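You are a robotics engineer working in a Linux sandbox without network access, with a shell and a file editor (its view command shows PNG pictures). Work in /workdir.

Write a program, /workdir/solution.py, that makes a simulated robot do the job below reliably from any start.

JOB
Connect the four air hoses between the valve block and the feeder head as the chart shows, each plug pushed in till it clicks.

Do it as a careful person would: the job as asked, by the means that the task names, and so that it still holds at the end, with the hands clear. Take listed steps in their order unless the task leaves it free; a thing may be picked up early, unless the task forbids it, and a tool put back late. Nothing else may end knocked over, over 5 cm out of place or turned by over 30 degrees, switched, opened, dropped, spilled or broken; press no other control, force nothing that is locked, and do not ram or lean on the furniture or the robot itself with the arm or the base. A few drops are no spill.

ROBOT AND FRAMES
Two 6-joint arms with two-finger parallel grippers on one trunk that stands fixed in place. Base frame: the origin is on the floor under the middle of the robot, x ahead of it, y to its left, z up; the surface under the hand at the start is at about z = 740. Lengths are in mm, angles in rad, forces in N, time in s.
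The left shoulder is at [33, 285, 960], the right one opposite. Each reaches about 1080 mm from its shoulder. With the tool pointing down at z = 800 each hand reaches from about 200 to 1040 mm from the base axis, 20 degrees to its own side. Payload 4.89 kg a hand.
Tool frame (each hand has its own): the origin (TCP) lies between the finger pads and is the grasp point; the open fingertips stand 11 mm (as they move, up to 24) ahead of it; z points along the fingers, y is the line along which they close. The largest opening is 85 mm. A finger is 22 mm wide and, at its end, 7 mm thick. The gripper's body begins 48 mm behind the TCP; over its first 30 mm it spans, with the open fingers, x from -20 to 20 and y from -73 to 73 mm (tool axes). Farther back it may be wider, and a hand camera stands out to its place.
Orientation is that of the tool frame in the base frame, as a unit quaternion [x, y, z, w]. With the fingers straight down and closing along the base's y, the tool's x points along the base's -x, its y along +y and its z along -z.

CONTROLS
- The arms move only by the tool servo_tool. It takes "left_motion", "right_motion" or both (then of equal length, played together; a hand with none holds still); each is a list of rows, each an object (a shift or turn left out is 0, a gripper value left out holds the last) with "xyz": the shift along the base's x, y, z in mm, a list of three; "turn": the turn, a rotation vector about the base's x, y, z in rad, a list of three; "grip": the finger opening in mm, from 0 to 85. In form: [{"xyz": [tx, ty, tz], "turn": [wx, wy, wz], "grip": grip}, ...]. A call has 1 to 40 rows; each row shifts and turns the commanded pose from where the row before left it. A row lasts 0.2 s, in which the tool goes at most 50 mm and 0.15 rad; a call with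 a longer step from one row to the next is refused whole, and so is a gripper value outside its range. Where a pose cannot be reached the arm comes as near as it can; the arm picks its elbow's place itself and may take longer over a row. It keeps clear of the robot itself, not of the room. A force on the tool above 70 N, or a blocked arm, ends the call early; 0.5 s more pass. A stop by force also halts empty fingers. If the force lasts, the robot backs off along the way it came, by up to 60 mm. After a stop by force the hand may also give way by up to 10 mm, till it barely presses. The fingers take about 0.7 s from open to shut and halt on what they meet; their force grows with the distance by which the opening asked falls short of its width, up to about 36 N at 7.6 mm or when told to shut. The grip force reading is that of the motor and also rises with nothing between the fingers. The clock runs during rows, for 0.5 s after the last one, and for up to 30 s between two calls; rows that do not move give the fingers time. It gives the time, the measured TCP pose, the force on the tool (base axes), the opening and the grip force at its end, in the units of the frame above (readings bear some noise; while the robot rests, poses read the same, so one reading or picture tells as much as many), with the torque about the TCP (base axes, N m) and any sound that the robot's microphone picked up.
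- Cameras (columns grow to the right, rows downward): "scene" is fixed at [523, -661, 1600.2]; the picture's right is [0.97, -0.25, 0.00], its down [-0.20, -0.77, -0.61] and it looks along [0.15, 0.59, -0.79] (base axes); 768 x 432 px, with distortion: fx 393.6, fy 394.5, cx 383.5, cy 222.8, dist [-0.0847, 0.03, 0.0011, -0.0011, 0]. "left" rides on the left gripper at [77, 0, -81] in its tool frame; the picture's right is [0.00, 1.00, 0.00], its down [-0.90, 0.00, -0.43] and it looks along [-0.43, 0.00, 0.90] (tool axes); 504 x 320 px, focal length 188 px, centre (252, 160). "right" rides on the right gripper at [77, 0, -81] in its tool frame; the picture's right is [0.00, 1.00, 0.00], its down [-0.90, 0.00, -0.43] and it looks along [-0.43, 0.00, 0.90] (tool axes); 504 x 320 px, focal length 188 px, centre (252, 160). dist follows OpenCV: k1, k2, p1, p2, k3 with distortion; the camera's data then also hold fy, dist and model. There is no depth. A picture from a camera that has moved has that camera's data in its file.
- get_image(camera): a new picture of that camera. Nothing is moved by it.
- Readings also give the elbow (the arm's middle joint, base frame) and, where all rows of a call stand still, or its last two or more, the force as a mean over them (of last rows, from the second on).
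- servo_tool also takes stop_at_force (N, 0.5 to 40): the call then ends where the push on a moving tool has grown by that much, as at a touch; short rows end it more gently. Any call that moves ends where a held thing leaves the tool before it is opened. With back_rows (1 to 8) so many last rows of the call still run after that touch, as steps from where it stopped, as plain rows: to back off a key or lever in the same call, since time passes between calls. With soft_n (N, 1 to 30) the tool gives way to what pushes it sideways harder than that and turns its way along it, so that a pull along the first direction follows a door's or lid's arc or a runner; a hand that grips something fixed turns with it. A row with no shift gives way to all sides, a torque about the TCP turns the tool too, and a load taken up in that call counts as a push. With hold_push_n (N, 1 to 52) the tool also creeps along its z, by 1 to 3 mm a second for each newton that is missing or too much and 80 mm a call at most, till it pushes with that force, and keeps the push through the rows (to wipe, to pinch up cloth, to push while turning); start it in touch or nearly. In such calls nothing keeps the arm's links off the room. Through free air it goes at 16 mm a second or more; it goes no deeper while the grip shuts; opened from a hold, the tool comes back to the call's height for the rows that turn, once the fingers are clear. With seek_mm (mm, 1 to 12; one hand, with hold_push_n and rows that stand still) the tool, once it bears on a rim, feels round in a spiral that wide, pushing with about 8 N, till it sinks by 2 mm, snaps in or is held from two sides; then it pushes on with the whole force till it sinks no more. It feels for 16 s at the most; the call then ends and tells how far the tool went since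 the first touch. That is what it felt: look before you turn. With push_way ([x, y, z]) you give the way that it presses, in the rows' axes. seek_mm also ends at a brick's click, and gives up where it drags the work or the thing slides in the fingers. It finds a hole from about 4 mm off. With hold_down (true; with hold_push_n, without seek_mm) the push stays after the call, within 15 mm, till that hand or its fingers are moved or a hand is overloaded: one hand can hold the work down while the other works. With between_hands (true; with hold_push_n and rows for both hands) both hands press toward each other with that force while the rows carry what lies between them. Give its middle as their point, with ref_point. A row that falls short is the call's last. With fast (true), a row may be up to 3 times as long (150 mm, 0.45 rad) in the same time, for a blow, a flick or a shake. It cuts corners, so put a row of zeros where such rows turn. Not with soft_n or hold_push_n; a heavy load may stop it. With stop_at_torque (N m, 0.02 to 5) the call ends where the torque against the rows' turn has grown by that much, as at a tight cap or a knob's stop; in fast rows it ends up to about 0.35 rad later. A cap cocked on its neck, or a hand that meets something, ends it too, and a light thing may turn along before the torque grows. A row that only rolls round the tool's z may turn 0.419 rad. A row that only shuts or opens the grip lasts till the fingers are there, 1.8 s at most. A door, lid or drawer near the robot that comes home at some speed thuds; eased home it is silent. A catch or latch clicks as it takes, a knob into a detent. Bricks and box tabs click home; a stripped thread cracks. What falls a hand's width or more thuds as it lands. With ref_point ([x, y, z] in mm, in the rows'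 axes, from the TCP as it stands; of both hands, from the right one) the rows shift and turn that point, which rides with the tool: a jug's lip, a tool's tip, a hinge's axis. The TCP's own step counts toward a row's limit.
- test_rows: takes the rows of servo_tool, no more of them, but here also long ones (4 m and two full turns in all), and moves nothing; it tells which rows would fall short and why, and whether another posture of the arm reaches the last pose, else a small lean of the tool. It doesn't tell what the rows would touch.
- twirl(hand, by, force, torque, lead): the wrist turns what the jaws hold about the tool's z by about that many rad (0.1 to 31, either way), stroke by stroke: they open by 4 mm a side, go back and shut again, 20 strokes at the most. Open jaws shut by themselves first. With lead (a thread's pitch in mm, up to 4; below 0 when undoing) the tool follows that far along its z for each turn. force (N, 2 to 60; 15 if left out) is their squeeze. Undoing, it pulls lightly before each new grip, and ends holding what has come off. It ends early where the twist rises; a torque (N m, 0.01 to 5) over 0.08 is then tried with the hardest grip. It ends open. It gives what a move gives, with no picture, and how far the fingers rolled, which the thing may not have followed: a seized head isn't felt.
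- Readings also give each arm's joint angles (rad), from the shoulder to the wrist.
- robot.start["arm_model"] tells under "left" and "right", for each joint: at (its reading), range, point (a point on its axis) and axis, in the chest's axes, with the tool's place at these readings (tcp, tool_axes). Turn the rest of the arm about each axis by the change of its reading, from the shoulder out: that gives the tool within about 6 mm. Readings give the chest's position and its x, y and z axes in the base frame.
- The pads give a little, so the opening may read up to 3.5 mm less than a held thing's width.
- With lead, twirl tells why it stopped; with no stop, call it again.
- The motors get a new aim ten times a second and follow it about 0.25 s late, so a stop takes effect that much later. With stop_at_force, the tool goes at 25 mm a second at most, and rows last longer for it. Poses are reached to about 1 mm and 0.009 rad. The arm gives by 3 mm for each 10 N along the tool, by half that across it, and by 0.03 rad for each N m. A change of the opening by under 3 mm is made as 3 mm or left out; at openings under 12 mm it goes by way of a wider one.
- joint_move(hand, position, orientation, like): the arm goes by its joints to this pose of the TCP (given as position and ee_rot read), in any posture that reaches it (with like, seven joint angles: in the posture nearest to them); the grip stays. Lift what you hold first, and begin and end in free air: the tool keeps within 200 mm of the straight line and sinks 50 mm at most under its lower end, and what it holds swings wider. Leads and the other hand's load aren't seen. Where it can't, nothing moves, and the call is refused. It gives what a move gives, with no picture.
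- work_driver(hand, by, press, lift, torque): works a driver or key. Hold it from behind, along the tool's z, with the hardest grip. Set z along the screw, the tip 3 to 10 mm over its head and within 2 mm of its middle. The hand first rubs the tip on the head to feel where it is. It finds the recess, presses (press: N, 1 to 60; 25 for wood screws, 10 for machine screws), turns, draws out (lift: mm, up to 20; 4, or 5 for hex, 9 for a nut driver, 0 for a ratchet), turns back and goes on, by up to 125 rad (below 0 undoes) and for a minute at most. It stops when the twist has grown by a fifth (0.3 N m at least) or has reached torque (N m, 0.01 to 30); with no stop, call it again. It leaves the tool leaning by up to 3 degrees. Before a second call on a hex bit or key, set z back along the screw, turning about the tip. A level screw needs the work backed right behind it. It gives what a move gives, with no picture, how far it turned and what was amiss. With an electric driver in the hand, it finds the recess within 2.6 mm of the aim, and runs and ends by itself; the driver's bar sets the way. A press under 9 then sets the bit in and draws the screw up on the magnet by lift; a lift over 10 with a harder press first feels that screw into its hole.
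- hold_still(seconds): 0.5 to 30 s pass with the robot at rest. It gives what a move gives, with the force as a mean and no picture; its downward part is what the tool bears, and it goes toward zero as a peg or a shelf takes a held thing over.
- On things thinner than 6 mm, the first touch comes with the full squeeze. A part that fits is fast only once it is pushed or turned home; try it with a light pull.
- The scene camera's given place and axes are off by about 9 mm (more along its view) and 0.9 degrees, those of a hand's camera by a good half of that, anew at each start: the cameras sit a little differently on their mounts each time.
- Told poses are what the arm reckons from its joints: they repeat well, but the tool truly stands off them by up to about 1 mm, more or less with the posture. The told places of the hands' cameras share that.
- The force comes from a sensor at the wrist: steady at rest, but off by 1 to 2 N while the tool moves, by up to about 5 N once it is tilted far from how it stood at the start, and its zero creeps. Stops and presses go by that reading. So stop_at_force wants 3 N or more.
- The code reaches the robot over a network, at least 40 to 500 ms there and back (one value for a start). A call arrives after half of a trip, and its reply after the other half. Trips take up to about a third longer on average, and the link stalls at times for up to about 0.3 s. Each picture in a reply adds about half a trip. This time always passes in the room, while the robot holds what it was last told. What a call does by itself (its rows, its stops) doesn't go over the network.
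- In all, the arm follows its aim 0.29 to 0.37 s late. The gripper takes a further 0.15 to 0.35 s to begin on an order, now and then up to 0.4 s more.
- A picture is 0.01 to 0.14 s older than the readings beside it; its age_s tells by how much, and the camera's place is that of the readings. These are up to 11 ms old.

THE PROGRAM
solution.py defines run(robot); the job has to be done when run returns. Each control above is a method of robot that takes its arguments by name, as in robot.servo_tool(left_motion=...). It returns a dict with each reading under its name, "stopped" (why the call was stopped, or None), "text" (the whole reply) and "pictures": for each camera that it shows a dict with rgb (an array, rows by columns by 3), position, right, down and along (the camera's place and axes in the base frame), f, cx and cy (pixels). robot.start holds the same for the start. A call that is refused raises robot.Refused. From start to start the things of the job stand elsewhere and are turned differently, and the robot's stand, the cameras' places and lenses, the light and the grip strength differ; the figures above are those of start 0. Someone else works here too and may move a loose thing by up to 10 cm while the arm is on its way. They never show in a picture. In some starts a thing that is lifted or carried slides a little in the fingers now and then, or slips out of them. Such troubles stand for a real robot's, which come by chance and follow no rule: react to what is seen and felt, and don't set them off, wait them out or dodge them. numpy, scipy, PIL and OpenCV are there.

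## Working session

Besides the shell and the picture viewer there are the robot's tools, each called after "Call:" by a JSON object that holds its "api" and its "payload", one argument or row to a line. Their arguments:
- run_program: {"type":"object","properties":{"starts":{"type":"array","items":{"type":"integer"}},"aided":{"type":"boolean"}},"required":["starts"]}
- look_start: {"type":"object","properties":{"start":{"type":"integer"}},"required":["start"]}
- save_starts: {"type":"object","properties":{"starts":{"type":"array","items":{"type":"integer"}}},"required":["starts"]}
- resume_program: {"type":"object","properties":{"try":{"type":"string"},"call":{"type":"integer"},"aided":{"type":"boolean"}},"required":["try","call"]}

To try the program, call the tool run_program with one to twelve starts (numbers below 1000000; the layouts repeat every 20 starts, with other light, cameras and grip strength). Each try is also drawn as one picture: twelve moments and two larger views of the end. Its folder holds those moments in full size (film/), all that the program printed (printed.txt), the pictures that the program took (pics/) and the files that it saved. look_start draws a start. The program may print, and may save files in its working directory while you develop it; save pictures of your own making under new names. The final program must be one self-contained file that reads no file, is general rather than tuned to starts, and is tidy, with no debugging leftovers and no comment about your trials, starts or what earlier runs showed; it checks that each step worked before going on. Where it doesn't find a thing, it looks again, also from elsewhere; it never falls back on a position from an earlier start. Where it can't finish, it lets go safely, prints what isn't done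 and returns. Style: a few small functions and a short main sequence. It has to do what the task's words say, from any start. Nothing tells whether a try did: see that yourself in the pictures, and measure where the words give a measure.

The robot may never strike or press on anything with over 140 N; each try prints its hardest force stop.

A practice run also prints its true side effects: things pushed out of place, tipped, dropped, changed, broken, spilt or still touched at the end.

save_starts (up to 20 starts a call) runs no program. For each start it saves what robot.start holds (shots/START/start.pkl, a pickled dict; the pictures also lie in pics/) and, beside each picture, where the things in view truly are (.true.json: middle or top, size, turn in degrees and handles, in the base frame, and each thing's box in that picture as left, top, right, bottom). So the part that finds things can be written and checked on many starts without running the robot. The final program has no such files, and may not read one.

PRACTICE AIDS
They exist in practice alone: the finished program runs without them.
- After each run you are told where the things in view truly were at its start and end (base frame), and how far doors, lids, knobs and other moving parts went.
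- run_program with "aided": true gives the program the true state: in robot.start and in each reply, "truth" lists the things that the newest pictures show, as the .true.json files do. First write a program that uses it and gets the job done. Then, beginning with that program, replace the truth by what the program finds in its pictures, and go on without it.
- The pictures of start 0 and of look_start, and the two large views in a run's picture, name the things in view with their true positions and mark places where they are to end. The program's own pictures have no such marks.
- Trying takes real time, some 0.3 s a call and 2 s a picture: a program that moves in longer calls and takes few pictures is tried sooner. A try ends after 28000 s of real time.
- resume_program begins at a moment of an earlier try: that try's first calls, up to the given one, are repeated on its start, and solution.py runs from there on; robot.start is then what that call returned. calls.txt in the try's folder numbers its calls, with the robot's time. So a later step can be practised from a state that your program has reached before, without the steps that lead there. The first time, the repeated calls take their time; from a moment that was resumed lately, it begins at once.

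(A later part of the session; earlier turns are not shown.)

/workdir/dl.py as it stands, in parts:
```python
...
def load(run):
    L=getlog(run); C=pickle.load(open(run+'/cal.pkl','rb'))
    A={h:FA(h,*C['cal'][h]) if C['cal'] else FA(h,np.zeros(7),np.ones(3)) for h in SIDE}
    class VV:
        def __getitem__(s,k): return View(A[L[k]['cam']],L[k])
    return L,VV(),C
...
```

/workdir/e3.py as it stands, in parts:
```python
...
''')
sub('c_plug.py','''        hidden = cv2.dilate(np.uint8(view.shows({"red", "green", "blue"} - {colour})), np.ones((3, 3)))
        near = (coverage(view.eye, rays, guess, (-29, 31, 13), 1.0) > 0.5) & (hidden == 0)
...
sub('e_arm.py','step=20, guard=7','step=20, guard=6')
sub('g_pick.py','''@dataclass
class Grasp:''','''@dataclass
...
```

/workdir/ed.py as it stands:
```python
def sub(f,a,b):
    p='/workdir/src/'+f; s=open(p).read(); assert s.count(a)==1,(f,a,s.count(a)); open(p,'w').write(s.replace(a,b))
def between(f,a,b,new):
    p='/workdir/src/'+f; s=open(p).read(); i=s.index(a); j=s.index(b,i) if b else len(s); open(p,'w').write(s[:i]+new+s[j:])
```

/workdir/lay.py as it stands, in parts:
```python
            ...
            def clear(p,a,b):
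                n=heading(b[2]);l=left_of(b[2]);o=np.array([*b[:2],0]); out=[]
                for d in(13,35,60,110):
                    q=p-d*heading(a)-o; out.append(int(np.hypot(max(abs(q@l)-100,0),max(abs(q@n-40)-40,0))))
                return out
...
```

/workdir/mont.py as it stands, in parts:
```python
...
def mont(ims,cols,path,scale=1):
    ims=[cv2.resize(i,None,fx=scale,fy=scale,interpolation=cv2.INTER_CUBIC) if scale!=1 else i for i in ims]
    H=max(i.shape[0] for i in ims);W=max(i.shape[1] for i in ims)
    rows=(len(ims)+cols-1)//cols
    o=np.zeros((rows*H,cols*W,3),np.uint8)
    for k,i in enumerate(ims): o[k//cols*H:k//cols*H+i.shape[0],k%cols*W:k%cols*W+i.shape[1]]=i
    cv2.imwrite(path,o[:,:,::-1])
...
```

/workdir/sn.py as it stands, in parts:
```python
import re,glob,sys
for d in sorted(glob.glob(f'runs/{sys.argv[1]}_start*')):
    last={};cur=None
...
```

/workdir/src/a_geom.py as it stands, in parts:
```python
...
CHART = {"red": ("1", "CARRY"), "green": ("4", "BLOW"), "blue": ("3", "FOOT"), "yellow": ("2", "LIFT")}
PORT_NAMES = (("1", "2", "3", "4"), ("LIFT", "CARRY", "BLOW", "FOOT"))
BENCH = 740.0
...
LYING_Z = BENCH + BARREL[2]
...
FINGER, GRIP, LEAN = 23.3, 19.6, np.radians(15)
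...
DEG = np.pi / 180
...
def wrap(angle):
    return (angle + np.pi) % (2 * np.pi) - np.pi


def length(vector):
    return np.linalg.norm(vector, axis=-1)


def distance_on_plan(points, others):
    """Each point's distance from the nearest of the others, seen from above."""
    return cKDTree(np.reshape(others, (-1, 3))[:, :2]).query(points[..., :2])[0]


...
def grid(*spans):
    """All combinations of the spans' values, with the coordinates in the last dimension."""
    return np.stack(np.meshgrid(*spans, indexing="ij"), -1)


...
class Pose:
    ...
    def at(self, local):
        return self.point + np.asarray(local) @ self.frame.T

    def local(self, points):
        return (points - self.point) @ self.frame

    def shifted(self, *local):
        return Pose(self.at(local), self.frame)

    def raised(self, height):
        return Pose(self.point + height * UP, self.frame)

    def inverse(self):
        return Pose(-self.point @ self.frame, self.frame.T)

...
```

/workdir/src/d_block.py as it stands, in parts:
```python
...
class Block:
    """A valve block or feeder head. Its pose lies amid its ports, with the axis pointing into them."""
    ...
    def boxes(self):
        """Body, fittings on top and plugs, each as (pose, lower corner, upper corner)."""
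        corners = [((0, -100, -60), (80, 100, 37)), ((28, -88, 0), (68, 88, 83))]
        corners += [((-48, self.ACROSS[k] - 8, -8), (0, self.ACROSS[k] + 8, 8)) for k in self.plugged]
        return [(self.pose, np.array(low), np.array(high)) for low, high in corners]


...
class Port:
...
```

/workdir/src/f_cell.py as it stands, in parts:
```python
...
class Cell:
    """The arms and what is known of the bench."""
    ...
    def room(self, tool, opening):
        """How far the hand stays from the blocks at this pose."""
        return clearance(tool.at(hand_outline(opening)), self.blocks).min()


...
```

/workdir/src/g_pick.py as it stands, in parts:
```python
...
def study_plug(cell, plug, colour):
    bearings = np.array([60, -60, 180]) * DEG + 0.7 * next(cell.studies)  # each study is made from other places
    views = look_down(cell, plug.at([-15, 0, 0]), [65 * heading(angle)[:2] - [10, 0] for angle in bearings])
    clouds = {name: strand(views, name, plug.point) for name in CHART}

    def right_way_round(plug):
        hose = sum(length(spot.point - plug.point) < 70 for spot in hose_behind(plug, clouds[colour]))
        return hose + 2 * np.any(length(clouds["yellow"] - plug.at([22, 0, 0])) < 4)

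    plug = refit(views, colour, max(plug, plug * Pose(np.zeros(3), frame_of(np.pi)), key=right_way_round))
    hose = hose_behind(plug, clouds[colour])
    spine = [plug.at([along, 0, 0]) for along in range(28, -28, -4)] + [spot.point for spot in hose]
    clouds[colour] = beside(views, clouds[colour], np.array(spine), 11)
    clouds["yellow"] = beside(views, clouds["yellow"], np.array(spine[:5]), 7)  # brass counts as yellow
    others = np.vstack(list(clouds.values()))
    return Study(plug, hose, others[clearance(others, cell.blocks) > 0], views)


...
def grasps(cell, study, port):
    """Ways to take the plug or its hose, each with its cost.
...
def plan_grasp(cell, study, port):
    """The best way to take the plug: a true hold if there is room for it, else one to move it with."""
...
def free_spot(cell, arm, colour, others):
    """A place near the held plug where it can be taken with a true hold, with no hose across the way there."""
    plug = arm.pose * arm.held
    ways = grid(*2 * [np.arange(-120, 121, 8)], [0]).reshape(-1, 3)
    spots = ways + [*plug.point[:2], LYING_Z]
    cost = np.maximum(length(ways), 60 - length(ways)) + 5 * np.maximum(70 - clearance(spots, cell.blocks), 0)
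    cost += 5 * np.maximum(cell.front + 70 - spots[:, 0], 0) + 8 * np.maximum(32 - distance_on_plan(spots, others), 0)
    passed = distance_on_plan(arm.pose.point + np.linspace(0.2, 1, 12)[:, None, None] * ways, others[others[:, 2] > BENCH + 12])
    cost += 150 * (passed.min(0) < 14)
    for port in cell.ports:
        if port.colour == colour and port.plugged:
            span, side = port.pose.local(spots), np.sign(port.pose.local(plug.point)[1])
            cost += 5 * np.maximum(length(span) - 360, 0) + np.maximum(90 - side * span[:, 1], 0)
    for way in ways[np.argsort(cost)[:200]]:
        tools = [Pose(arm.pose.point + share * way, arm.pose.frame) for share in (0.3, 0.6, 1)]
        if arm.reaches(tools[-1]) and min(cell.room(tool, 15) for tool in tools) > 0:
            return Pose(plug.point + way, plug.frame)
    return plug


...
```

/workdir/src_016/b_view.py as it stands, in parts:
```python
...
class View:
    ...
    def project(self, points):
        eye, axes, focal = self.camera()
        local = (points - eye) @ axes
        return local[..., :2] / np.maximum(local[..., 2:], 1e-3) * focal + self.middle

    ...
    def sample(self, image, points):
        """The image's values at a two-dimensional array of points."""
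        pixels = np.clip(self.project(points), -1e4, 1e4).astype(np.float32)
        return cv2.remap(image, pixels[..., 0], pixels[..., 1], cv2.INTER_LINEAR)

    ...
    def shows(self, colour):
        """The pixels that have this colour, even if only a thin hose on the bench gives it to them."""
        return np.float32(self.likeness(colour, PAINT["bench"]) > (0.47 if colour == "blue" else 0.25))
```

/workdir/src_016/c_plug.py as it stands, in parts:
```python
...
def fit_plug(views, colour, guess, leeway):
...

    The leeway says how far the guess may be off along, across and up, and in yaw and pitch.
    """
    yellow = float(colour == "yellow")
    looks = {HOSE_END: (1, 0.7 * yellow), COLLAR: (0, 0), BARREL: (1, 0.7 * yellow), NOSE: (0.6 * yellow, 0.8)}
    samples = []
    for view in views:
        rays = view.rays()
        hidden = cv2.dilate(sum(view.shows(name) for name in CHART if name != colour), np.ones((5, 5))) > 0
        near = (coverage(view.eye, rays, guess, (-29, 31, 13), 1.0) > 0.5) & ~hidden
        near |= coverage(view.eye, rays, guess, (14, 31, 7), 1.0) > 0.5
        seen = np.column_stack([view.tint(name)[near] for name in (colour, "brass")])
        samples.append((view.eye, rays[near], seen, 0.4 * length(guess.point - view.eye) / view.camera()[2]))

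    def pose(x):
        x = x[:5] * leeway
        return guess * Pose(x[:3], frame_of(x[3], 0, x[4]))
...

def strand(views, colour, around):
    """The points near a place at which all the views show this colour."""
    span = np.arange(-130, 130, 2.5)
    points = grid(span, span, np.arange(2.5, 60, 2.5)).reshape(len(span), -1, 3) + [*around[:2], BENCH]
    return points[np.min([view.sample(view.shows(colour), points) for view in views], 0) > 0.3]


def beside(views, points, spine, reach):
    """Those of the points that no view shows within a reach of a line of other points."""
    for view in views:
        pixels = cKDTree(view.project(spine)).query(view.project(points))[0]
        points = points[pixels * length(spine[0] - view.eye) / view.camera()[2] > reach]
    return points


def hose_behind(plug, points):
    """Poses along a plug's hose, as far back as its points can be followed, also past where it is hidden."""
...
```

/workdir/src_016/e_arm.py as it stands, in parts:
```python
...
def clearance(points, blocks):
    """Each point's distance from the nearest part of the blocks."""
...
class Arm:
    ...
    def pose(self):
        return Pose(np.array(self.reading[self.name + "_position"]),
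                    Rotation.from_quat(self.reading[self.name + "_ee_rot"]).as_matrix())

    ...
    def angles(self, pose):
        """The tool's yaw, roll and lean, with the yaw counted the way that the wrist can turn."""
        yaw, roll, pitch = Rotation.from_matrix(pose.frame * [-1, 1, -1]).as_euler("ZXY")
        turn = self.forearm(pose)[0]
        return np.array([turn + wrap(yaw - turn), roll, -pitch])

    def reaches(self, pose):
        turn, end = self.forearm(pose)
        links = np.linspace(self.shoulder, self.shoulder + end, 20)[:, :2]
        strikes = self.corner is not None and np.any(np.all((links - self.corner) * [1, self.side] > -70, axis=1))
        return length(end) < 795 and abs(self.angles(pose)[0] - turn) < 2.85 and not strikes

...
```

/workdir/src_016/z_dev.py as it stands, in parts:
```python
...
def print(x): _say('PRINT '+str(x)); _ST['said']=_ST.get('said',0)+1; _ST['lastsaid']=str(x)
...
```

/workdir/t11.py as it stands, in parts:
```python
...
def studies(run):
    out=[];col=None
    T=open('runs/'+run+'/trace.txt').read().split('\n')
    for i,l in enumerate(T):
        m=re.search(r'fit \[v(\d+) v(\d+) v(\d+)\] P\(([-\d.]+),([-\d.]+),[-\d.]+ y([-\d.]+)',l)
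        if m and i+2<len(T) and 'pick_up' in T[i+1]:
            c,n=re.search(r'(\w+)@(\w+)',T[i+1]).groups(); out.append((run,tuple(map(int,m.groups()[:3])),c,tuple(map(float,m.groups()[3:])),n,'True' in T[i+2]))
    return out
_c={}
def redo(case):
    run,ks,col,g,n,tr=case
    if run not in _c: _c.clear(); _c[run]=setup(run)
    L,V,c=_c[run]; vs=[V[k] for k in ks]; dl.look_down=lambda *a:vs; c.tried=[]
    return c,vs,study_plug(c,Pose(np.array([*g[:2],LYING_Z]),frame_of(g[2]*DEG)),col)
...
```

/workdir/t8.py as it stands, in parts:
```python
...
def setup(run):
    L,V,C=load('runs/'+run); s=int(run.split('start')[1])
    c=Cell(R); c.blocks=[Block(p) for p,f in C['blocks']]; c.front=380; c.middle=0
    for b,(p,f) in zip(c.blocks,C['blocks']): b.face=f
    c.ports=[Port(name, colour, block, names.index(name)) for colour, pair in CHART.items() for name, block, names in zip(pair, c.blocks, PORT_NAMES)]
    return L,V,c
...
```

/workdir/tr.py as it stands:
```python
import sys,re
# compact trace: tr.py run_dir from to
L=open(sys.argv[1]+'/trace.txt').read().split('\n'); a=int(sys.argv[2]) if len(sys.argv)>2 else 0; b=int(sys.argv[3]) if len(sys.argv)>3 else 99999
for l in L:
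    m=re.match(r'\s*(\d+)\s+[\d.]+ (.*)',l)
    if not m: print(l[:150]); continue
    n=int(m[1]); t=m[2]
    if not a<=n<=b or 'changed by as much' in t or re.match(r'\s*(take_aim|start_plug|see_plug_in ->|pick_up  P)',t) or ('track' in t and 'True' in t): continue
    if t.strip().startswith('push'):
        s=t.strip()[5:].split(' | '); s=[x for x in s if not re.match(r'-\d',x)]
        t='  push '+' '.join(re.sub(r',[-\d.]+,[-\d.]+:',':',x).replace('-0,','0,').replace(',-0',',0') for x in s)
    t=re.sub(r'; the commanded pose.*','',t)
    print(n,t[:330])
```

View /workdir/v/m.png

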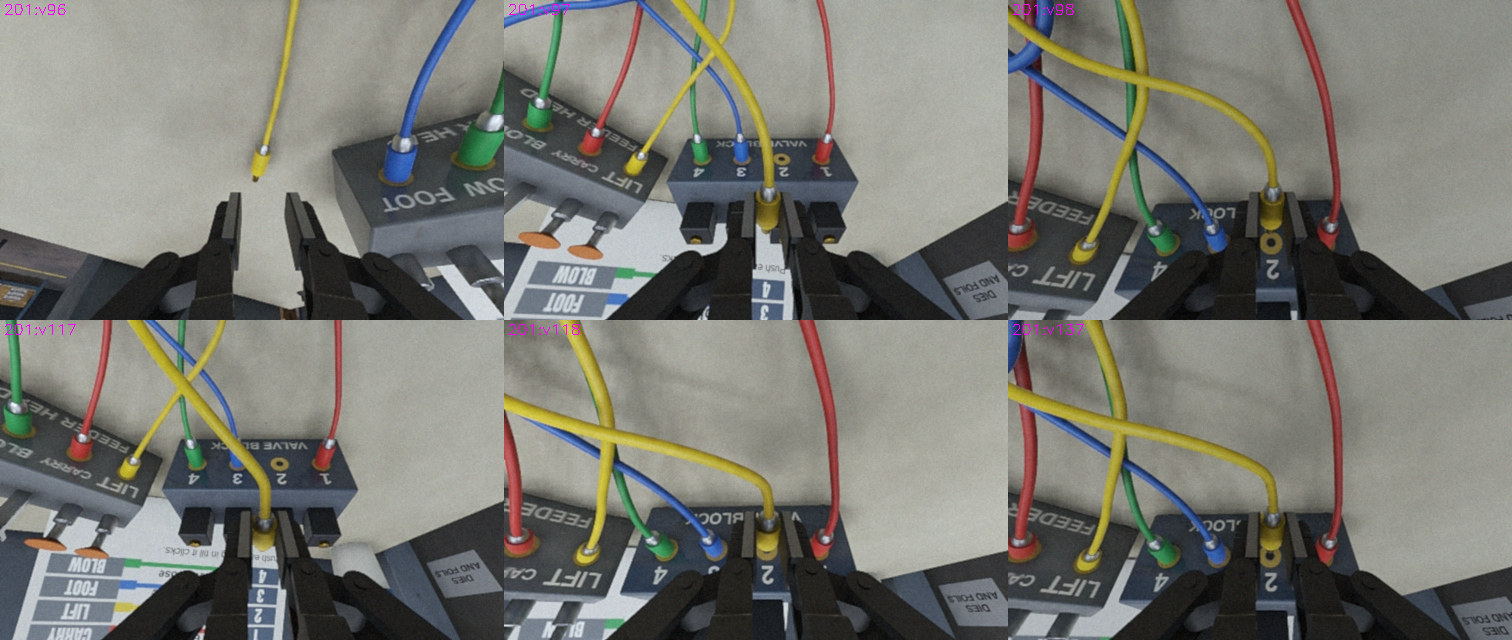

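```bash
cd /workdir && for x in "017_start208 470 700" "017_start217 270 400" "016_start117 240 400" "016_start108 425 700"; do echo "=== $x"; python3 tr.py runs/$x | grep -v "touch_down\|inspect\|pick_up  \|let_go\|lay_down\|bring_to\|!! \|push\|track" | awk '/fit/{f=$0;next} /plan/{print f} {print}' | cut -c1-130 | sed -n 1,30p; done
```

```text
=== 017_start208 470 700
485  fit [v95 v96 v97] P(648.8,-23.4,748.5 y-39.5 p-3.7 s0.76) moved[-0.1, -0.06, 0.01]
485   plan G(left [-29.0, 0.0, 15.0] o27.0 False w23.9) at [-2.0, -0.0, -1.0] dyaw 10 hose1
496  PRINT yellow hose: the fingers missed the plug
524  fit [v107 v108 v109] P(654.8,-23.6,747.2 y-43.4 p-5.3 s0.80) moved[0.44, 0.0, -0.75]
524   plan G(left [-3.0, 0.0, 15.0] o36.0 False w84.9) at [-1.0, -1.0, 0.0] dyaw 40 hose8
534  PRINT yellow hose: the fingers missed the plug
562  fit [v119 v120 v121] P(652.1,-20.5,747.3 y-43.3 p-5.7 s0.82) moved[0.05, 0.16, -1.38]
562   plan G(left [-41.0, 0.0, -0.0] o24.0 False w85.1) at [-40.0, -1.0, -7.0] dyaw 2 hose8
571  pick_up -> G(left [-41.0, 0.0, -0.0] o24.0 False w3.2)
573   free_spot -> P(612.0,-59.9,757.3 y-43.2 p-5.6 s0.00)
590  fit [v124 v125 v126] P(606.1,-59.5,746.6 y-72.1 p-3.4 s0.82) moved[0.28, 0.26, -0.83]
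590   plan G(left [-72.0, 0.0, -0.0] o24.0 False w26.5) at [-2.0, 0.0, -2.0] dyaw 0 hose8
599  pick_up -> G(left [-72.0, 0.0, -0.0] o24.0 False w14.7)
600   free_spot -> P(582.5,-75.3,755.9 y-72.8 p-2.0 s0.00)
617  fit [v130 v131 v132] P(583.4,-72.9,746.6 y-81.5 p-2.0 s0.82) moved[0.26, 0.16, -0.46]
617   plan G(left [-81.0, 0.0, 15.0] o24.0 True w26.5) at [-3.0, -0.0, 1.0] dyaw 0 hose7
626  pick_up -> G(left [-81.0, 0.0, 15.0] o24.0 True w14.7)
652  press_home  yellow@2
667   hold_block left 3

=== 017_start217 270 400
296  fit [v54 v55 v56] P(624.5,138.5,747.0 y69.9 p3.9 s0.78) moved[-0.71, 0.62, 1.06]
296   plan G(right [52.0, 0.0, -0.0] o24.0 False w0.0) at [-81.0, 12.0, 3.0] dyaw -18 hose8
304  PRINT green hose: the fingers missed the plug
333  fit [v65 v66 v67] P(628.8,139.6,747.4 y78.2 p6.1 s0.77) moved[0.53, -0.33, -0.21]
333   plan G(right [55.0, 0.0, -0.0] o24.0 False w84.8) at [-79.0, 16.0, 6.0] dyaw -24 hose8
341  pick_up -> G(right [55.0, 0.0, -0.0] o24.0 False w4.3)
342   free_spot -> P(580.3,139.6,757.2 y78.2 p6.1 s0.00)
359  fit [v70 v71 v72] P(609.3,136.4,747.7 y74.9 p4.3 s0.76) moved[-0.03, 0.42, 0.39]
359   plan G(left [45.0, -8.0, 0.0] o33.0 False w85.2) at [-1.0, 1.0, 0.0] dyaw -30 hose8
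367  pick_up -> G(left [45.0, -8.0, 0.0] o33.0 False w14.8)
368   free_spot -> P(577.0,144.3,757.3 y75.2 p4.8 s0.00)
384  fit [v76 v77 v78] P(583.7,150.6,746.5 y86.8 p1.3 s0.72) moved[0.21, 0.03, -0.95]
384   plan G(right [87.0, 0.0, 15.0] o24.0 True w26.4) at [-3.0, -0.0, 1.0] dyaw 0 hose8
393  pick_up -> G(right [87.0, 0.0, 15.0] o24.0 True w14.8)

=== 016_start117 240 400
242  fit [v56 v57 v58] P(624.4,156.2,746.9 y71.4 p4.9 s0.74) moved[0.55, 0.24, 0.28] err[1.55, 0.23, -0.22] dy1.4 truepitch0
242   plan G(left [11.0, 0.0, 15.0] o36 True w85.2) at [-0.0, 1.0, 1.0] dyaw -60 hose8
250  PRINT green hose: the fingers missed the plug
279  fit [v68 v69 v70] P(623.0,164.9,747.5 y76.2 p6.1 s0.76) moved[0.55, 0.06, 0.27] err[1.49, -0.26, 0.37] dy1.2 truepitch0
279   plan G(left [16.0, 0.0, 15.0] o36 True w85.2) at [-0.0, 0.0, -0.0] dyaw -60 hose8
287  PRINT green hose: the fingers missed the plug
316  fit [v80 v81 v82] P(620.3,174.3,747.7 y77.5 p6.3 s0.72) moved[1.13, 0.62, 0.95] err[1.78, 0.5, 0.53] dy1.5 truepitch0
316   plan G(right [57.0, 0.0, -0.0] o24.0 False w84.8) at [-106.0, 23.0, 9.0] dyaw -21 hose8
324  pick_up -> G(right [57.0, 0.0, -0.0] o24.0 False w4.3)
325   free_spot -> P(571.9,150.0,756.3 y77.5 p6.1 s0.00)
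326     . right [566.4, 70.5, 780.2] F[2.0, 0.4, 1.1] w4.0 stopped in row 2 (right hand): GUARD
343  fit [v85 v86 v87] P(620.1,172.8,746.0 y90.3 p5.5 s0.72) moved[0.08, -0.21, -1.17] err[2.12, -0.24, -2.24] dy2.3 truepitch0
343   plan G(right [75.0, 0.0, -0.0] o24.0 False w25.9) at [-119.0, 26.0, 10.0] dyaw -15 hose8
351  pick_up -> G(right [75.0, 0.0, -0.0] o24.0 False w4.3)
352   free_spot -> P(572.1,148.7,755.7 y90.3 p5.5 s0.00)
369  fit [v90 v91 v92] P(594.2,143.0,745.8 y87.9 p5.3 s0.74) moved[-0.69, 0.72, 0.04] err[1.35, -0.33, -2.35] dy0.9 truepitch0
369   plan G(left [68.0, -8.0, -0.0] o30.0 False w85.2) at [-1.0, 1.0, 2.0] dyaw -20 hose8
377  pick_up -> G(left [68.0, -8.0, -0.0] o30.0 False w14.8)
378   free_spot -> P(562.1,151.2,755.5 y87.6 p3.4 s0.00)
394  fit [v96 v97 v98] P(563.5,155.7,746.5 y101.5 p1.2 s0.72) moved[0.09, 0.33, 0.76] err[0.12, -0.1, -1.54] dy0.5 truepitch0
394   plan G(right [101.0, -0.0, 15.0] o24.0 True w85.2) at [-3.0, 0.0, 1.0] dyaw 0 hose8

=== 016_start108 425 700
453  fit [v85 v86 v87] P(664.4,-28.8,748.2 y-38.1 p-3.6 s0.81) moved[0.18, 0.02, 0.36] err[0.49, -0.0, 0.12] dy-1.1 truepitch-2
453   plan G(left [2.0, 0.0, 15.0] o36.0 False w23.6) at [-1.0, -1.0, -1.0] dyaw 40 hose8
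459      . left [652.4, -29.1, 791.0] F[-1.6, 1.3, 3.5] w36.0 stopped in row 5 (left hand): GUARD
487  fit [v97 v98 v99] P(662.2,-27.6,748.8 y-41.7 p-4.3 s0.79) moved[-0.17, -0.05, 0.94] err[0.15, -0.08, 0.69] dy-1.7 truepitch-3
487   plan G(left [-32.0, 0.0, 30.0] o27.0 False w84.9) at [-3.0, -0.0, 1.0] dyaw 10 hose8
494      . left [645.3, -16.4, 783.7] F[-1.1, 3.0, 5.7] w26.7 stopped in row 5 (left hand): GUARD
522  fit [v109 v110 v111] P(660.8,-24.8,747.3 y-42.4 p-5.2 s0.81) moved[-0.09, 0.04, 0.17] err[0.22, 0.89, -0.77] dy-1.4 truepitch
522   plan G(left [-41.0, 0.0, -0.0] o24.0 False w84.9) at [-54.0, -1.0, -8.0] dyaw 1 hose8
530  PRINT yellow hose: the fingers missed the plug
558  fit [v120 v121 v122] P(658.6,-24.2,748.0 y-41.8 p-4.2 s0.80) moved[-0.29, -0.25, 0.65] err[0.22, 0.46, -0.07] dy-0.8 truepitc
558   plan G(left [-12.0, 0.0, 15.0] o33.0 False w85.2) at [-1.0, -1.0, -1.0] dyaw 30 hose8
568  pick_up -> G(left [-12.0, 0.0, 15.0] o33.0 False w4.0)
568   free_spot -> P(610.7,-64.2,747.0 y-41.8 p-2.7 s0.00)
569     . left [652.1, -21.4, 778.4] F[2.1, 3.8, 3.2] w4.0 stopped in row 1 (left hand): GUARD
586  fit [v126 v127 v128] P(658.0,-28.8,748.4 y-43.9 p-5.0 s0.80) moved[-0.11, 0.12, -0.23] err[-0.46, 0.2, 0.2] dy-0.9 truepitch-
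586   plan G(left [-42.0, 0.0, -0.0] o24.0 False w26.0) at [-67.0, -1.0, -10.0] dyaw 2 hose8
594  PRINT yellow hose: the fingers missed the plug
621  fit [v137 v138 v139] P(656.1,-27.4,748.7 y-44.6 p-4.9 s0.77) moved[0.22, 0.29, -0.31] err[-0.05, -0.11, 0.57] dy-1.6 truepitc
621   plan G(left [-43.0, 0.0, -0.0] o24.0 False w84.9) at [-40.0, -0.0, -7.0] dyaw 2 hose8
629  pick_up -> G(left [-43.0, 0.0, -0.0] o24.0 False w3.7)
630   free_spot -> P(614.9,-66.4,757.2 y-44.7 p-5.2 s0.00)
647  fit [v142 v143 v144] P(614.4,-65.6,748.3 y-70.0 p-5.6 s0.79) moved[-0.32, -0.31, 0.75] err[0.01, 0.19, 0.25] dy1.0 truepitch-
647   plan G(left [-20.0, 0.0, 15.0] o36 True w25.7) at [-0.0, -0.0, -1.0] dyaw 50 hose8
656  pick_up -> G(left [-20.0, 0.0, 15.0] o36 True w14.9)
683  press_home  yellow@2
698   hold_block left 3
```

```bash
cd /workdir && cp -r src src_017b && cat t11.py t12.py | head -70; sed -n 245,252p runs/017_start209/calls.txt | cut -c1-200; sed -n 355,368p runs/017_start209/calls.txt | cut -c1-160
```

```text
from t8 import *
import re
def studies(run):
    out=[];col=None
    T=open('runs/'+run+'/trace.txt').read().split('\n')
    for i,l in enumerate(T):
        m=re.search(r'fit \[v(\d+) v(\d+) v(\d+)\] P\(([-\d.]+),([-\d.]+),[-\d.]+ y([-\d.]+)',l)
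        if m and i+2<len(T) and 'pick_up' in T[i+1]:
            c,n=re.search(r'(\w+)@(\w+)',T[i+1]).groups(); out.append((run,tuple(map(int,m.groups()[:3])),c,tuple(map(float,m.groups()[3:])),n,'True' in T[i+2]))
    return out
_c={}
def redo(case):
    run,ks,col,g,n,tr=case
    if run not in _c: _c.clear(); _c[run]=setup(run)
    L,V,c=_c[run]; vs=[V[k] for k in ks]; dl.look_down=lambda *a:vs; c.tried=[]
    return c,vs,study_plug(c,Pose(np.array([*g[:2],LYING_Z]),frame_of(g[2]*DEG)),col)
def draw(cases):
  ims=[]
  for case in cases:
    c,vs,st=redo(case); p=st.plug; im=np.full((560,300,3),150,np.uint8)
    def dots(q,col,r):
        q=p.local(q); q=q[length(q[:,:2])<58]
        for x,y,z in q:
            cv2.circle(im,(int(150+2.5*x),int(110-2.5*y)),r,col,-1) if abs(y)<42 else 0; cv2.circle(im,(int(150+2.5*x),int(340-2*z)),r,col,-1)
    for name in CHART: dots(strand(vs,name,p.point),PAINT[name],2)
    dots(st.others,(0,0,0),1)
    u,w=vs[0].project(p.point).astype(int); t=np.array(vs[0].picture['rgb'])[max(w-40,0):w+40,max(u-60,0):u+60]; im[360:]=cv2.resize(t,(300,200))
    cv2.putText(im,f'{case[0][9:]} {case[1][0]}',(3,14),0,0.5,(255,0,255),1); ims.append(im)
  mont(ims,5,'v/m.png',1)
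if __name__=='__main__':
  draw([[s for s in studies('015_start113') if s[2]=='yellow'][0],studies('015_start113')[1],studies('015_start107')[2],[s for s in studies('015_start112') if s[2]=='green'][1],studies('015_start108')[2]])
from t11 import *
import glob,pickle
for d in sorted(glob.glob('runs/015_start*')):
    run=d[5:]; S=studies(run); seen={}; line=''
    if '116' in run: continue
    for case in S:
        k=(case[2],case[4]); seen[k]=seen.get(k,0)+1
        if seen[k]>1: continue
        try:
            c,vs,st=redo(case); port=[p for p in c.ports if p.name==case[4]][0]
            for a,kk in zip(c.arms,([647.25, 721.52],[647.25, -673.27])): a.corner=np.array(kk)
            g=plan_grasp(c,st,port); n=('T' if g.true else f'f{st.plug.local(g.tool.at([0,0,GRIP]))[0]:.0f}')+('FLIP' if abs(wrap(st.plug.yaw-case[3][2]*DEG))>1 else '')
        except Setback as e: n='X'
        line+=f' {case[2][0]}{case[1][0]}:{n}/{len(st.hose)}'
    print(run,line,flush=True)
245 489.9 s servo_tool
246 497.1 s servo_tool
247 499.1 s servo_tool
248 499.5 s get_image
249 501.4 s servo_tool
250 501.7 s get_image
251 503.8 s servo_tool
252 504.2 s get_image
355 750.8 s servo_tool
356 754.7 s servo_tool
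357 762.0 s servo_tool
358 764.2 s servo_tool
359 764.6 s get_image
360 766.4 s servo_tool
361 766.9 s get_image
362 769.5 s servo_tool
363 769.9 s get_image
364 771.9 s servo_tool
365 772.2 s get_image
366 774.0 s servo_tool
367 774.4 s get_image
368 779.7 s servo_tool
```

```bash
cd /workdir && cat > t17.py <<'E'
from t11 import *
import glob
def strand2(views, colour, around):
    span = np.arange(-130, 130, 2.5)
    points = grid(span, span, np.arange(2.5, 60, 2.5)).reshape(len(span), -1, 3) + [*around[:2], BENCH]
    shown=np.array([view.sample(view.shows(colour), points)>0.3 for view in views])
    hid=np.array([view.sample(sum(view.shows(n) for n in CHART if n!=colour), points)>0.3 for view in views])
    return points[(shown|hid).all(0)&(shown.sum(0)>1)]
ims=[]
S=[s for s in studies('017_start209') if s[2]=='green'][4:]+[s for s in studies('017_start208') if s[2]=='yellow'][1:3]
for case in S[::2][:15]:
    try: c,vs,st=redo(case)
    except Setback as e: print(e); continue
    p=st.plug; h2=hose_behind(p,strand2(vs,case[2],p.point))
    im=np.array(vs[0].picture['rgb']).copy(); im=cv2.resize(im,None,fx=2,fy=2)
    for h,col,r in((st.hose,(255,0,255),5),(h2,(0,255,255),2)):
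        for q in h: cv2.circle(im,tuple((2*vs[0].project(q.point)).astype(int).tolist()),r,col,1 if r>3 else -1)
    u,w=(2*vs[0].project(p.at([-50,0,0]))).astype(int); im=np.pad(im,((150,150),(150,150),(0,0)))[w:w+300,u:u+300].copy()
    cv2.putText(im,f'{case[1][0]} {len(st.hose)} {len(h2)}',(3,14),0,0.5,(255,0,255),1); ims.append(im)
mont(ims,5,'v/m.png',1)
E
python3 t17.py
```

```text
(no output)
```

View /workdir/v/m.png

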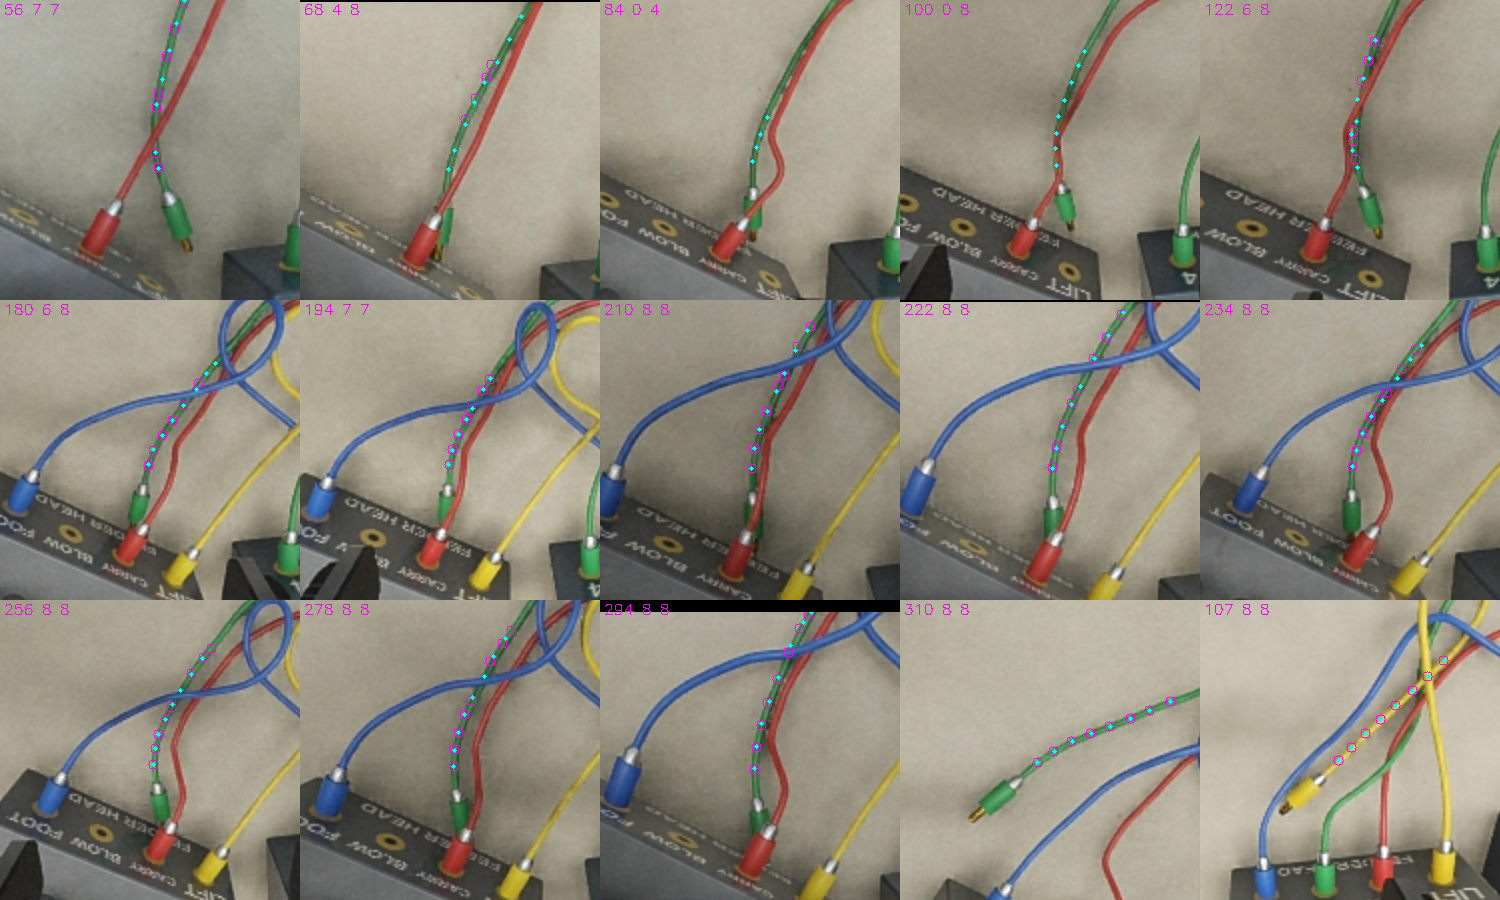

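```bash
cd /workdir && cat > t18.py <<'E'
from t11 import *
S=[s for s in studies('017_start209') if s[2]=='green']
for case in S[2:6]:
    c,vs,st=redo(case); c.blocks[0].plugged={0,3}; c.blocks[1].plugged={1}
    for a,kk in zip(c.arms,([497.38, 672.01],[497.38, -521.44])): a.corner=np.array(kk)
    port=[p for p in c.ports if p.name=='BLOW'][0]
    print(case[1],case[3])
    for cost,g in grasps(c,st,port):
        if g.true and g.arm.name=='left':
            n=np.all(abs(g.tool.local(st.others)[:, :2]) < [13, g.opening / 2 + 8], axis=1).sum()
            way=[g.tool.shifted(0, 0, -back) for back in (0, 40, 80)]
            print('   ',round(g.arm.angles(g.tool)[0]/DEG),'caught',n,'room',[round(c.room(t,g.opening),1) for t in way],[g.arm.reaches(t) for t in way])
E
python3 t18.py
```

```text
(46, 47, 48) (591.8, 101.9, 39.1)
    -11 caught 48 room [np.float64(-6.3), np.float64(-5.9), np.float64(23.6)] [True, True, True]
    -1 caught 62 room [np.float64(-6.2), np.float64(-7.0), np.float64(25.3)] [True, True, True]
    9 caught 0 room [np.float64(-7.0), np.float64(-5.9), np.float64(26.5)] [True, True, True]
    19 caught 0 room [np.float64(-7.2), np.float64(-3.9), np.float64(27.5)] [True, True, True]
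    29 caught 0 room [np.float64(-4.6), np.float64(-1.2), np.float64(28.5)] [True, True, True]
    39 caught 0 room [np.float64(-2.0), np.float64(2.0), np.float64(29.8)] [True, True, True]
    49 caught 0 room [np.float64(-0.1), np.float64(2.8), np.float64(30.9)] [True, True, True]
    59 caught 0 room [np.float64(0.1), np.float64(4.9), np.float64(28.1)] [True, True, True]
    69 caught 0 room [np.float64(-4.1), np.float64(8.5), np.float64(23.0)] [True, True, True]
    79 caught 0 room [np.float64(-6.1), np.float64(6.4), np.float64(17.5)] [True, True, True]
    89 caught 0 room [np.float64(-5.6), np.float64(3.0), np.float64(11.7)] [True, True, True]
(51, 52, 53) (601.6, 65.7, 23.8)
    -26 caught 0 room [np.float64(-5.4), np.float64(11.0), np.float64(21.8)] [True, True, True]
    -16 caught 0 room [np.float64(-3.4), np.float64(13.0), np.float64(27.6)] [True, True, True]
    -6 caught 0 room [np.float64(-1.5), np.float64(10.2), np.float64(28.4)] [True, True, True]
    4 caught 0 room [np.float64(-4.6), np.float64(8.8), np.float64(25.8)] [True, True, True]
    14 caught 0 room [np.float64(-5.2), np.float64(8.8), np.float64(24.5)] [True, True, True]
    24 caught 0 room [np.float64(-4.8), np.float64(9.6), np.float64(24.3)] [True, True, True]
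    34 caught 0 room [np.float64(-7.9), np.float64(10.1), np.float64(24.0)] [True, True, True]
    44 caught 0 room [np.float64(-11.9), np.float64(7.6), np.float64(20.7)] [True, True, True]
    54 caught 0 room [np.float64(-13.6), np.float64(1.9), np.float64(16.4)] [True, True, True]
    64 caught 0 room [np.float64(-17.4), np.float64(-1.0), np.float64(12.3)] [True, True, True]
    74 caught 0 room [np.float64(-22.2), np.float64(-6.9), np.float64(4.7)] [True, True, True]
(56, 57, 58) (600.3, 62.7, 26.6)
    -24 caught 0 room [np.float64(-2.3), np.float64(10.8), np.float64(25.2)] [True, True, True]
    -14 caught 0 room [np.float64(-2.3), np.float64(8.9), np.float64(28.7)] [True, True, True]
    -4 caught 0 room [np.float64(-3.8), np.float64(6.0), np.float64(26.0)] [True, True, True]
    6 caught 0 room [np.float64(-5.4), np.float64(5.4), np.float64(24.0)] [True, True, True]
    16 caught 0 room [np.float64(-5.4), np.float64(5.7), np.float64(23.4)] [True, True, True]
    26 caught 0 room [np.float64(-5.8), np.float64(6.7), np.float64(23.3)] [True, True, True]
    36 caught 0 room [np.float64(-9.2), np.float64(7.6), np.float64(23.2)] [True, True, True]
    46 caught 0 room [np.float64(-11.9), np.float64(6.5), np.float64(19.7)] [True, True, True]
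    56 caught 0 room [np.float64(-14.7), np.float64(0.3), np.float64(15.6)] [True, True, True]
    66 caught 0 room [np.float64(-19.2), np.float64(-2.8), np.float64(10.7)] [True, True, True]
    76 caught 0 room [np.float64(-22.2), np.float64(-8.7), np.float64(3.5)] [True, True, True]
(61, 62, 63) (604.2, 60.7, 24.6)
    -25 caught 0 room [np.float64(-6.3), np.float64(10.5), np.float64(22.1)] [True, True, True]
    -15 caught 0 room [np.float64(-3.7), np.float64(8.5), np.float64(27.6)] [True, True, True]
    -5 caught 0 room [np.float64(-5.9), np.float64(6.1), np.float64(25.2)] [True, True, True]
    5 caught 0 room [np.float64(-5.5), np.float64(5.5), np.float64(23.8)] [True, True, True]
    15 caught 0 room [np.float64(-5.4), np.float64(5.6), np.float64(23.4)] [True, True, True]
    25 caught 0 room [np.float64(-7.2), np.float64(6.4), np.float64(23.3)] [True, True, True]
    35 caught 0 room [np.float64(-11.9), np.float64(7.1), np.float64(20.5)] [True, True, True]
    45 caught 0 room [np.float64(-14.6), np.float64(4.4), np.float64(15.8)] [True, True, True]
    55 caught 0 room [np.float64(-17.2), np.float64(-1.0), np.float64(11.5)] [True, True, True]
    65 caught 0 room [np.float64(-22.2), np.float64(-5.7), np.float64(7.2)] [True, True, True]
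    75 caught 0 room [np.float64(-25.6), np.float64(-12.1), np.float64(0.6)] [True, True, True]
```

```bash
cd /workdir && python3 - <<'E'
from ed import *
between('c_plug.py','def strand(','def beside(','''def strand(views, colour, around):
    """The points near a place at which the views show this colour; in one view another hose may hide them."""
    span = np.arange(-130, 130, 2.5)
    points = grid(span, span, np.arange(2.5, 60, 2.5)).reshape(len(span), -1, 3) + [*around[:2], BENCH]
    shown = np.array([view.sample(view.shows(colour), points) > 0.3 for view in views])
    hidden = np.array([view.sample(view.shows_other(colour), points) > 0.3 for view in views])
    return points[shown.all(0)], points[(shown | hidden).all(0) & (shown.sum(0) > 1)]


''')
sub('c_plug.py','''"""The points near a place at which the views show this colour; in one view another hose may hide them."""''','''"""The points near a place that all views show in this colour, and the same with those that one view has hidden."""''')
sub('c_plug.py','cv2.dilate(sum(view.shows(name) for name in CHART if name != colour), np.ones((5, 5)))','cv2.dilate(view.shows_other(colour), np.ones((5, 5)))')
s=open('src/b_view.py').read().rstrip('\n')+'''

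    def shows_other(self, colour):
        return sum(self.shows(name) for name in CHART if name != colour)


'''
open('src/b_view.py','w').write(s)
sub('g_pick.py','''    clouds = {name: strand(views, name, plug.point) for name in CHART}
''','''    clouds, own = {name: strand(views, name, plug.point)[0] for name in CHART}, strand(views, colour, plug.point)[1]
''')
sub('g_pick.py','for spot in hose_behind(plug, clouds[colour]))','for spot in hose_behind(plug, own))')
sub('g_pick.py','hose = hose_behind(plug, clouds[colour])','hose = hose_behind(plug, own)')
E
cat > t19.py <<'E'
from t11 import *
import glob
def cases(run):
    T=open('runs/'+run+'/trace.txt').read().split('\n'); out=[]; plugged=set(); last=None
    m=re.search(r'\[\[([-\d.]+), ([-\d.]+)\] \[([-\d.]+), ([-\d.]+)\]\]',T[0].replace('], [','] [')) or re.search(r'\[\[([-\d.]+), ([-\d.]+)\] \[([-\d.]+), ([-\d.]+)\]\]','\n'.join(T))
    corners=np.array(m.groups(),float).reshape(2,2)
    for i,l in enumerate(T):
        q=re.search(r' start_plug \w+ \w+@(\w+)',l)
        if q: plugged.add(q[1]); last=q[1]
        if '!! start_plug' in l: plugged.discard(last)
        m=re.search(r'fit \[v(\d+) v(\d+) v(\d+)\] P\(([-\d.]+),([-\d.]+),[-\d.]+ y([-\d.]+)',l)
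        if m and i+2<len(T) and 'pick_up' in T[i+1]:
            c,n=re.search(r'(\w+)@(\w+)',T[i+1]).groups(); out.append(((run,tuple(map(int,m.groups()[:3])),c,tuple(map(float,m.groups()[3:])),n,'True' in T[i+2]),set(plugged),corners))
    return out
def restore(x):
    case,plugged,corners=x; run=case[0]
    if run in dl_c(): pass
    c,vs,st=None,None,None
    import t11
    if run not in t11._c: t11._c.clear(); t11._c[run]=setup(run)
    c=t11._c[run][2]
    for b in c.blocks: b.plugged={p.index for p in c.ports if p.block is b and p.name in plugged}
    for a,k in zip(c.arms,corners): a.corner=k
    c.front=corners[0][0]-165
    c,vs,st=redo(case); return c,vs,st,[p for p in c.ports if p.name==case[4]][0]
def dl_c(): return ()
def hold(g,p):
    a=g.arm; tl=g.tool.raised(11); a.reading=dict(a.reading); a.reading[a.name+'_position']=tl.point; a.reading[a.name+'_ee_rot']=Rotation.from_matrix(tl.frame).as_quat(); a.held=g.tool.inverse()*p; return a
def picture(c,vs,st,g,spots,label):
    p=st.plug; im=np.full((300,300,3),170,np.uint8); px=lambda q:(int(150-(q[1]-p.point[1])),int(110-(q[0]-p.point[0])))
    for b in c.blocks:
        for pose,lo,hi in b.boxes(): cv2.fillPoly(im,[np.array([px(pose.at([x,y,0])) for x,y in((lo[0],lo[1]),(lo[0],hi[1]),(hi[0],hi[1]),(hi[0],lo[1]))])],(90,90,90))
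    for q in st.others: cv2.circle(im,px(q),1,(0,0,0) if q[2]>BENCH+12 else (120,120,120),-1)
    for h in st.hose: cv2.circle(im,px(h.point),2,(0,160,0),-1)
    cv2.line(im,px(p.at([-22,0,0])),px(p.at([27,0,0])),(0,160,0),6); cv2.line(im,px([c.front,-999]),px([c.front,999]),(255,255,255),1)
    for s,col in zip(spots,((255,0,0),(0,0,255),(255,0,255))):
        cv2.arrowedLine(im,px(p.point),px(s.point),col,1); f=g.tool.at([0,0,GRIP]); cv2.arrowedLine(im,px(f),px(f+s.point-p.point),col,2)
    cv2.putText(im,label,(3,14),0,0.5,(255,0,255),1); return im
if __name__=='__main__':
    out=[]
    for d in sorted(glob.glob(f'runs/{sys.argv[1]}_start*')):
        line=''; n=0
        for x in cases(d[5:]):
            if x[0][5] and len(sys.argv)<3: continue
            n+=not x[0][5]
            if n>6: break
            try:
                c,vs,st,port=restore(x); g=plan_grasp(c,st,port); line+=f" {'T' if x[0][5] else 'f'}>"+('T' if g.true else f'f{st.plug.local(g.tool.at([0,0,GRIP]))[0]:.0f}')+('FLIP' if abs(wrap(st.plug.yaw-x[0][3][2]*DEG))>1 else '')
                if not g.true: out.append((d[5:],x,st.plug,st.hose,st.others,g.arm.name,g.tool))
            except Setback as e: line+=' X'
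        print(d[5:],line,flush=True)
    pickle.dump(out,open(f'/tmp/moves{sys.argv[1]}.pkl','wb'))
E
(python3 t19.py 017 all > /tmp/a.txt 2>&1 &  python3 t19.py 016 all > /tmp/b.txt 2>&1; wait); cat /tmp/a.txt /tmp/b.txt
```

```text
017_start200  T>T T>T T>T f>f-70 T>T T>T T>T T>T T>T
017_start201  T>T f>f-3 T>T T>T T>T T>T T>T T>T T>T T>T T>T f>f-2 T>T f>f-40 T>T f>f3 T>T f>f-2 T>T T>T T>T f>f3 T>T
017_start202  T>T T>T T>T T>T T>T T>T T>T T>T
017_start205  T>T T>T T>T f>f-68 T>T T>T T>T T>T T>T
017_start206  T>T T>T T>T T>T T>T T>T f>f-2 T>T T>T T>T
017_start208  T>T T>T T>T f>f-80 T>T T>T T>T T>T f>f-2 f>f-2 f>f-2 f>f-2 T>T
017_start209  T>T T>T f>f-40 T>T f>f-40 f>f-67 f>f-76 f>f-79 f>f-52
017_start210  T>T T>T T>T T>T f>f-75 T>T T>T T>T f>f-81 T>T T>T f>f-67 T>T f>f-69 T>T
017_start214  T>T T>T T>T T>T T>T T>T T>T T>T T>T T>T
017_start217  f>f-96 T>T f>f-3 T>T T>T f>f-81 f>f-91 f>f-79 T>T T>T T>T T>T T>T
017_start218  T>T f>f-86 T>T T>T T>T T>T T>T f>f1 T>T T>T
017_start219  T>T T>T T>T T>T T>T T>T f>f-3 T>T T>T
016_start103  T>T T>T T>T f>f-128 T>T T>T T>T T>T T>T
016_start104  T>T T>T T>T T>T f>f-68 T>T T>T T>T f>f2 T>T T>T
016_start107  T>T f>f-54 T>T T>T T>T T>T T>T T>T T>T
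016_start108  T>T T>T T>T f>f-81 f>f-82 T>T T>T T>T T>T f>f-1 f>f-1 f>f-1 f>f-1
016_start111  T>T T>T T>T T>T T>T T>T T>T T>T
016_start112  T>T T>T T>T T>T T>T T>T T>T T>T T>T
016_start113  T>T T>T T>T T>T T>T T>T T>T T>T
016_start114  T>T T>T T>T T>T T>T T>T T>T T>T
016_start115  T>T T>T T>T T>T T>T T>T T>T T>T T>T
016_start116  T>T f>f-69 T>T T>T T>T T>T T>T T>T T>T T>T
016_start117  f>f-96 T>T T>T T>T T>T T>f-94 T>f-104 f>f-104 f>f-121 f>f-1 T>T T>T T>T T>T T>T
016_start119  T>T T>T T>T T>T T>T T>T T>T T>f-2 T>T
```

```bash
cd /workdir && cat > t20.py <<'E'
from t19 import *
import t11
def old_spot(cell, arm, colour, others):
    plug = arm.pose * arm.held
    ways = grid(*2 * [np.arange(-120, 121, 8)], [0]).reshape(-1, 3)
    spots = ways + [*plug.point[:2], LYING_Z]
    cost = np.maximum(length(ways), 60 - length(ways)) + 5 * np.maximum(70 - clearance(spots, cell.blocks), 0)
    cost += 5 * np.maximum(cell.front + 70 - spots[:, 0], 0) + 8 * np.maximum(32 - distance_on_plan(spots, others), 0)
    passed = distance_on_plan(arm.pose.point + np.linspace(0.2, 1, 12)[:, None, None] * ways, others[others[:, 2] > BENCH + 12])
    cost += 150 * (passed.min(0) < 14)
    for port in cell.ports:
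        if port.colour == colour and port.plugged:
            span, side = port.pose.local(spots), np.sign(port.pose.local(plug.point)[1])
            cost += 5 * np.maximum(length(span) - 360, 0) + np.maximum(90 - side * span[:, 1], 0)
    for way in ways[np.argsort(cost)[:200]]:
        tools = [Pose(arm.pose.point + share * way, arm.pose.frame) for share in (0.3, 0.6, 1)]
        if arm.reaches(tools[-1]) and min(cell.room(tool, 15) for tool in tools) > 0:
            return Pose(plug.point + way, plug.frame)
    return plug
from types import SimpleNamespace as N
ims=[]; cells={}
for r in ('017','016'):
  for run,x,plug,hose,others,name,tool in pickle.load(open(f'/tmp/moves{r}.pkl','rb')):
    case,plugged,corners=x
    C=pickle.load(open(f'runs/{run}/cal.pkl','rb')); c=Cell(R); c.blocks=[Block(p) for p,f in C['blocks']]
    c.ports=[Port(n, colour, block, names.index(n)) for colour, pair in CHART.items() for n, block, names in zip(pair, c.blocks, PORT_NAMES)]
    for b in c.blocks: b.plugged={p.index for p in c.ports if p.block is b and p.name in plugged}
    for a,k in zip(c.arms,corners): a.corner=k
    c.front=corners[0][0]-165
    if '210' in run or '201' in run: continue
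    g=N(arm=c.arms[name=='right'],tool=tool); a=hold(g,plug); c.tried=[tool]
    s=[old_spot(c,a,case[2],others),free_spot(c,a,case[2],others)]
    ims.append(picture(c,None,N(plug=plug,hose=hose,others=others),g,s,f'{run[9:]} {case[2]} {case[1][0]}'))
print(len(ims)); mont(ims[:40],8,'v/m.png',0.72)
E
python3 - <<'E'
from ed import *
sub('g_pick.py','''    passed = distance_on_plan(arm.pose.point + np.linspace(0.2, 1, 12)[:, None, None] * ways, others[others[:, 2] > BENCH + 12])
    cost += 150 * (passed.min(0) < 14)
''','''    path = arm.pose.at([0, 0, GRIP]) + np.linspace(0.3, 1, 20)[:, None, None] * ways
    cost += 15 * np.maximum(20 - distance_on_plan(path, others[others[:, 2] > BENCH + 12]).min(0), 0)
    repeats = sum(length(tool.point - arm.pose.point) < 60 for tool in cell.tried[:-1])
    cost += ways @ arm.chance.normal(0, 0.4 * min(repeats, 4), 3)
''')
E
python3 t20.py
```

```text
40
```

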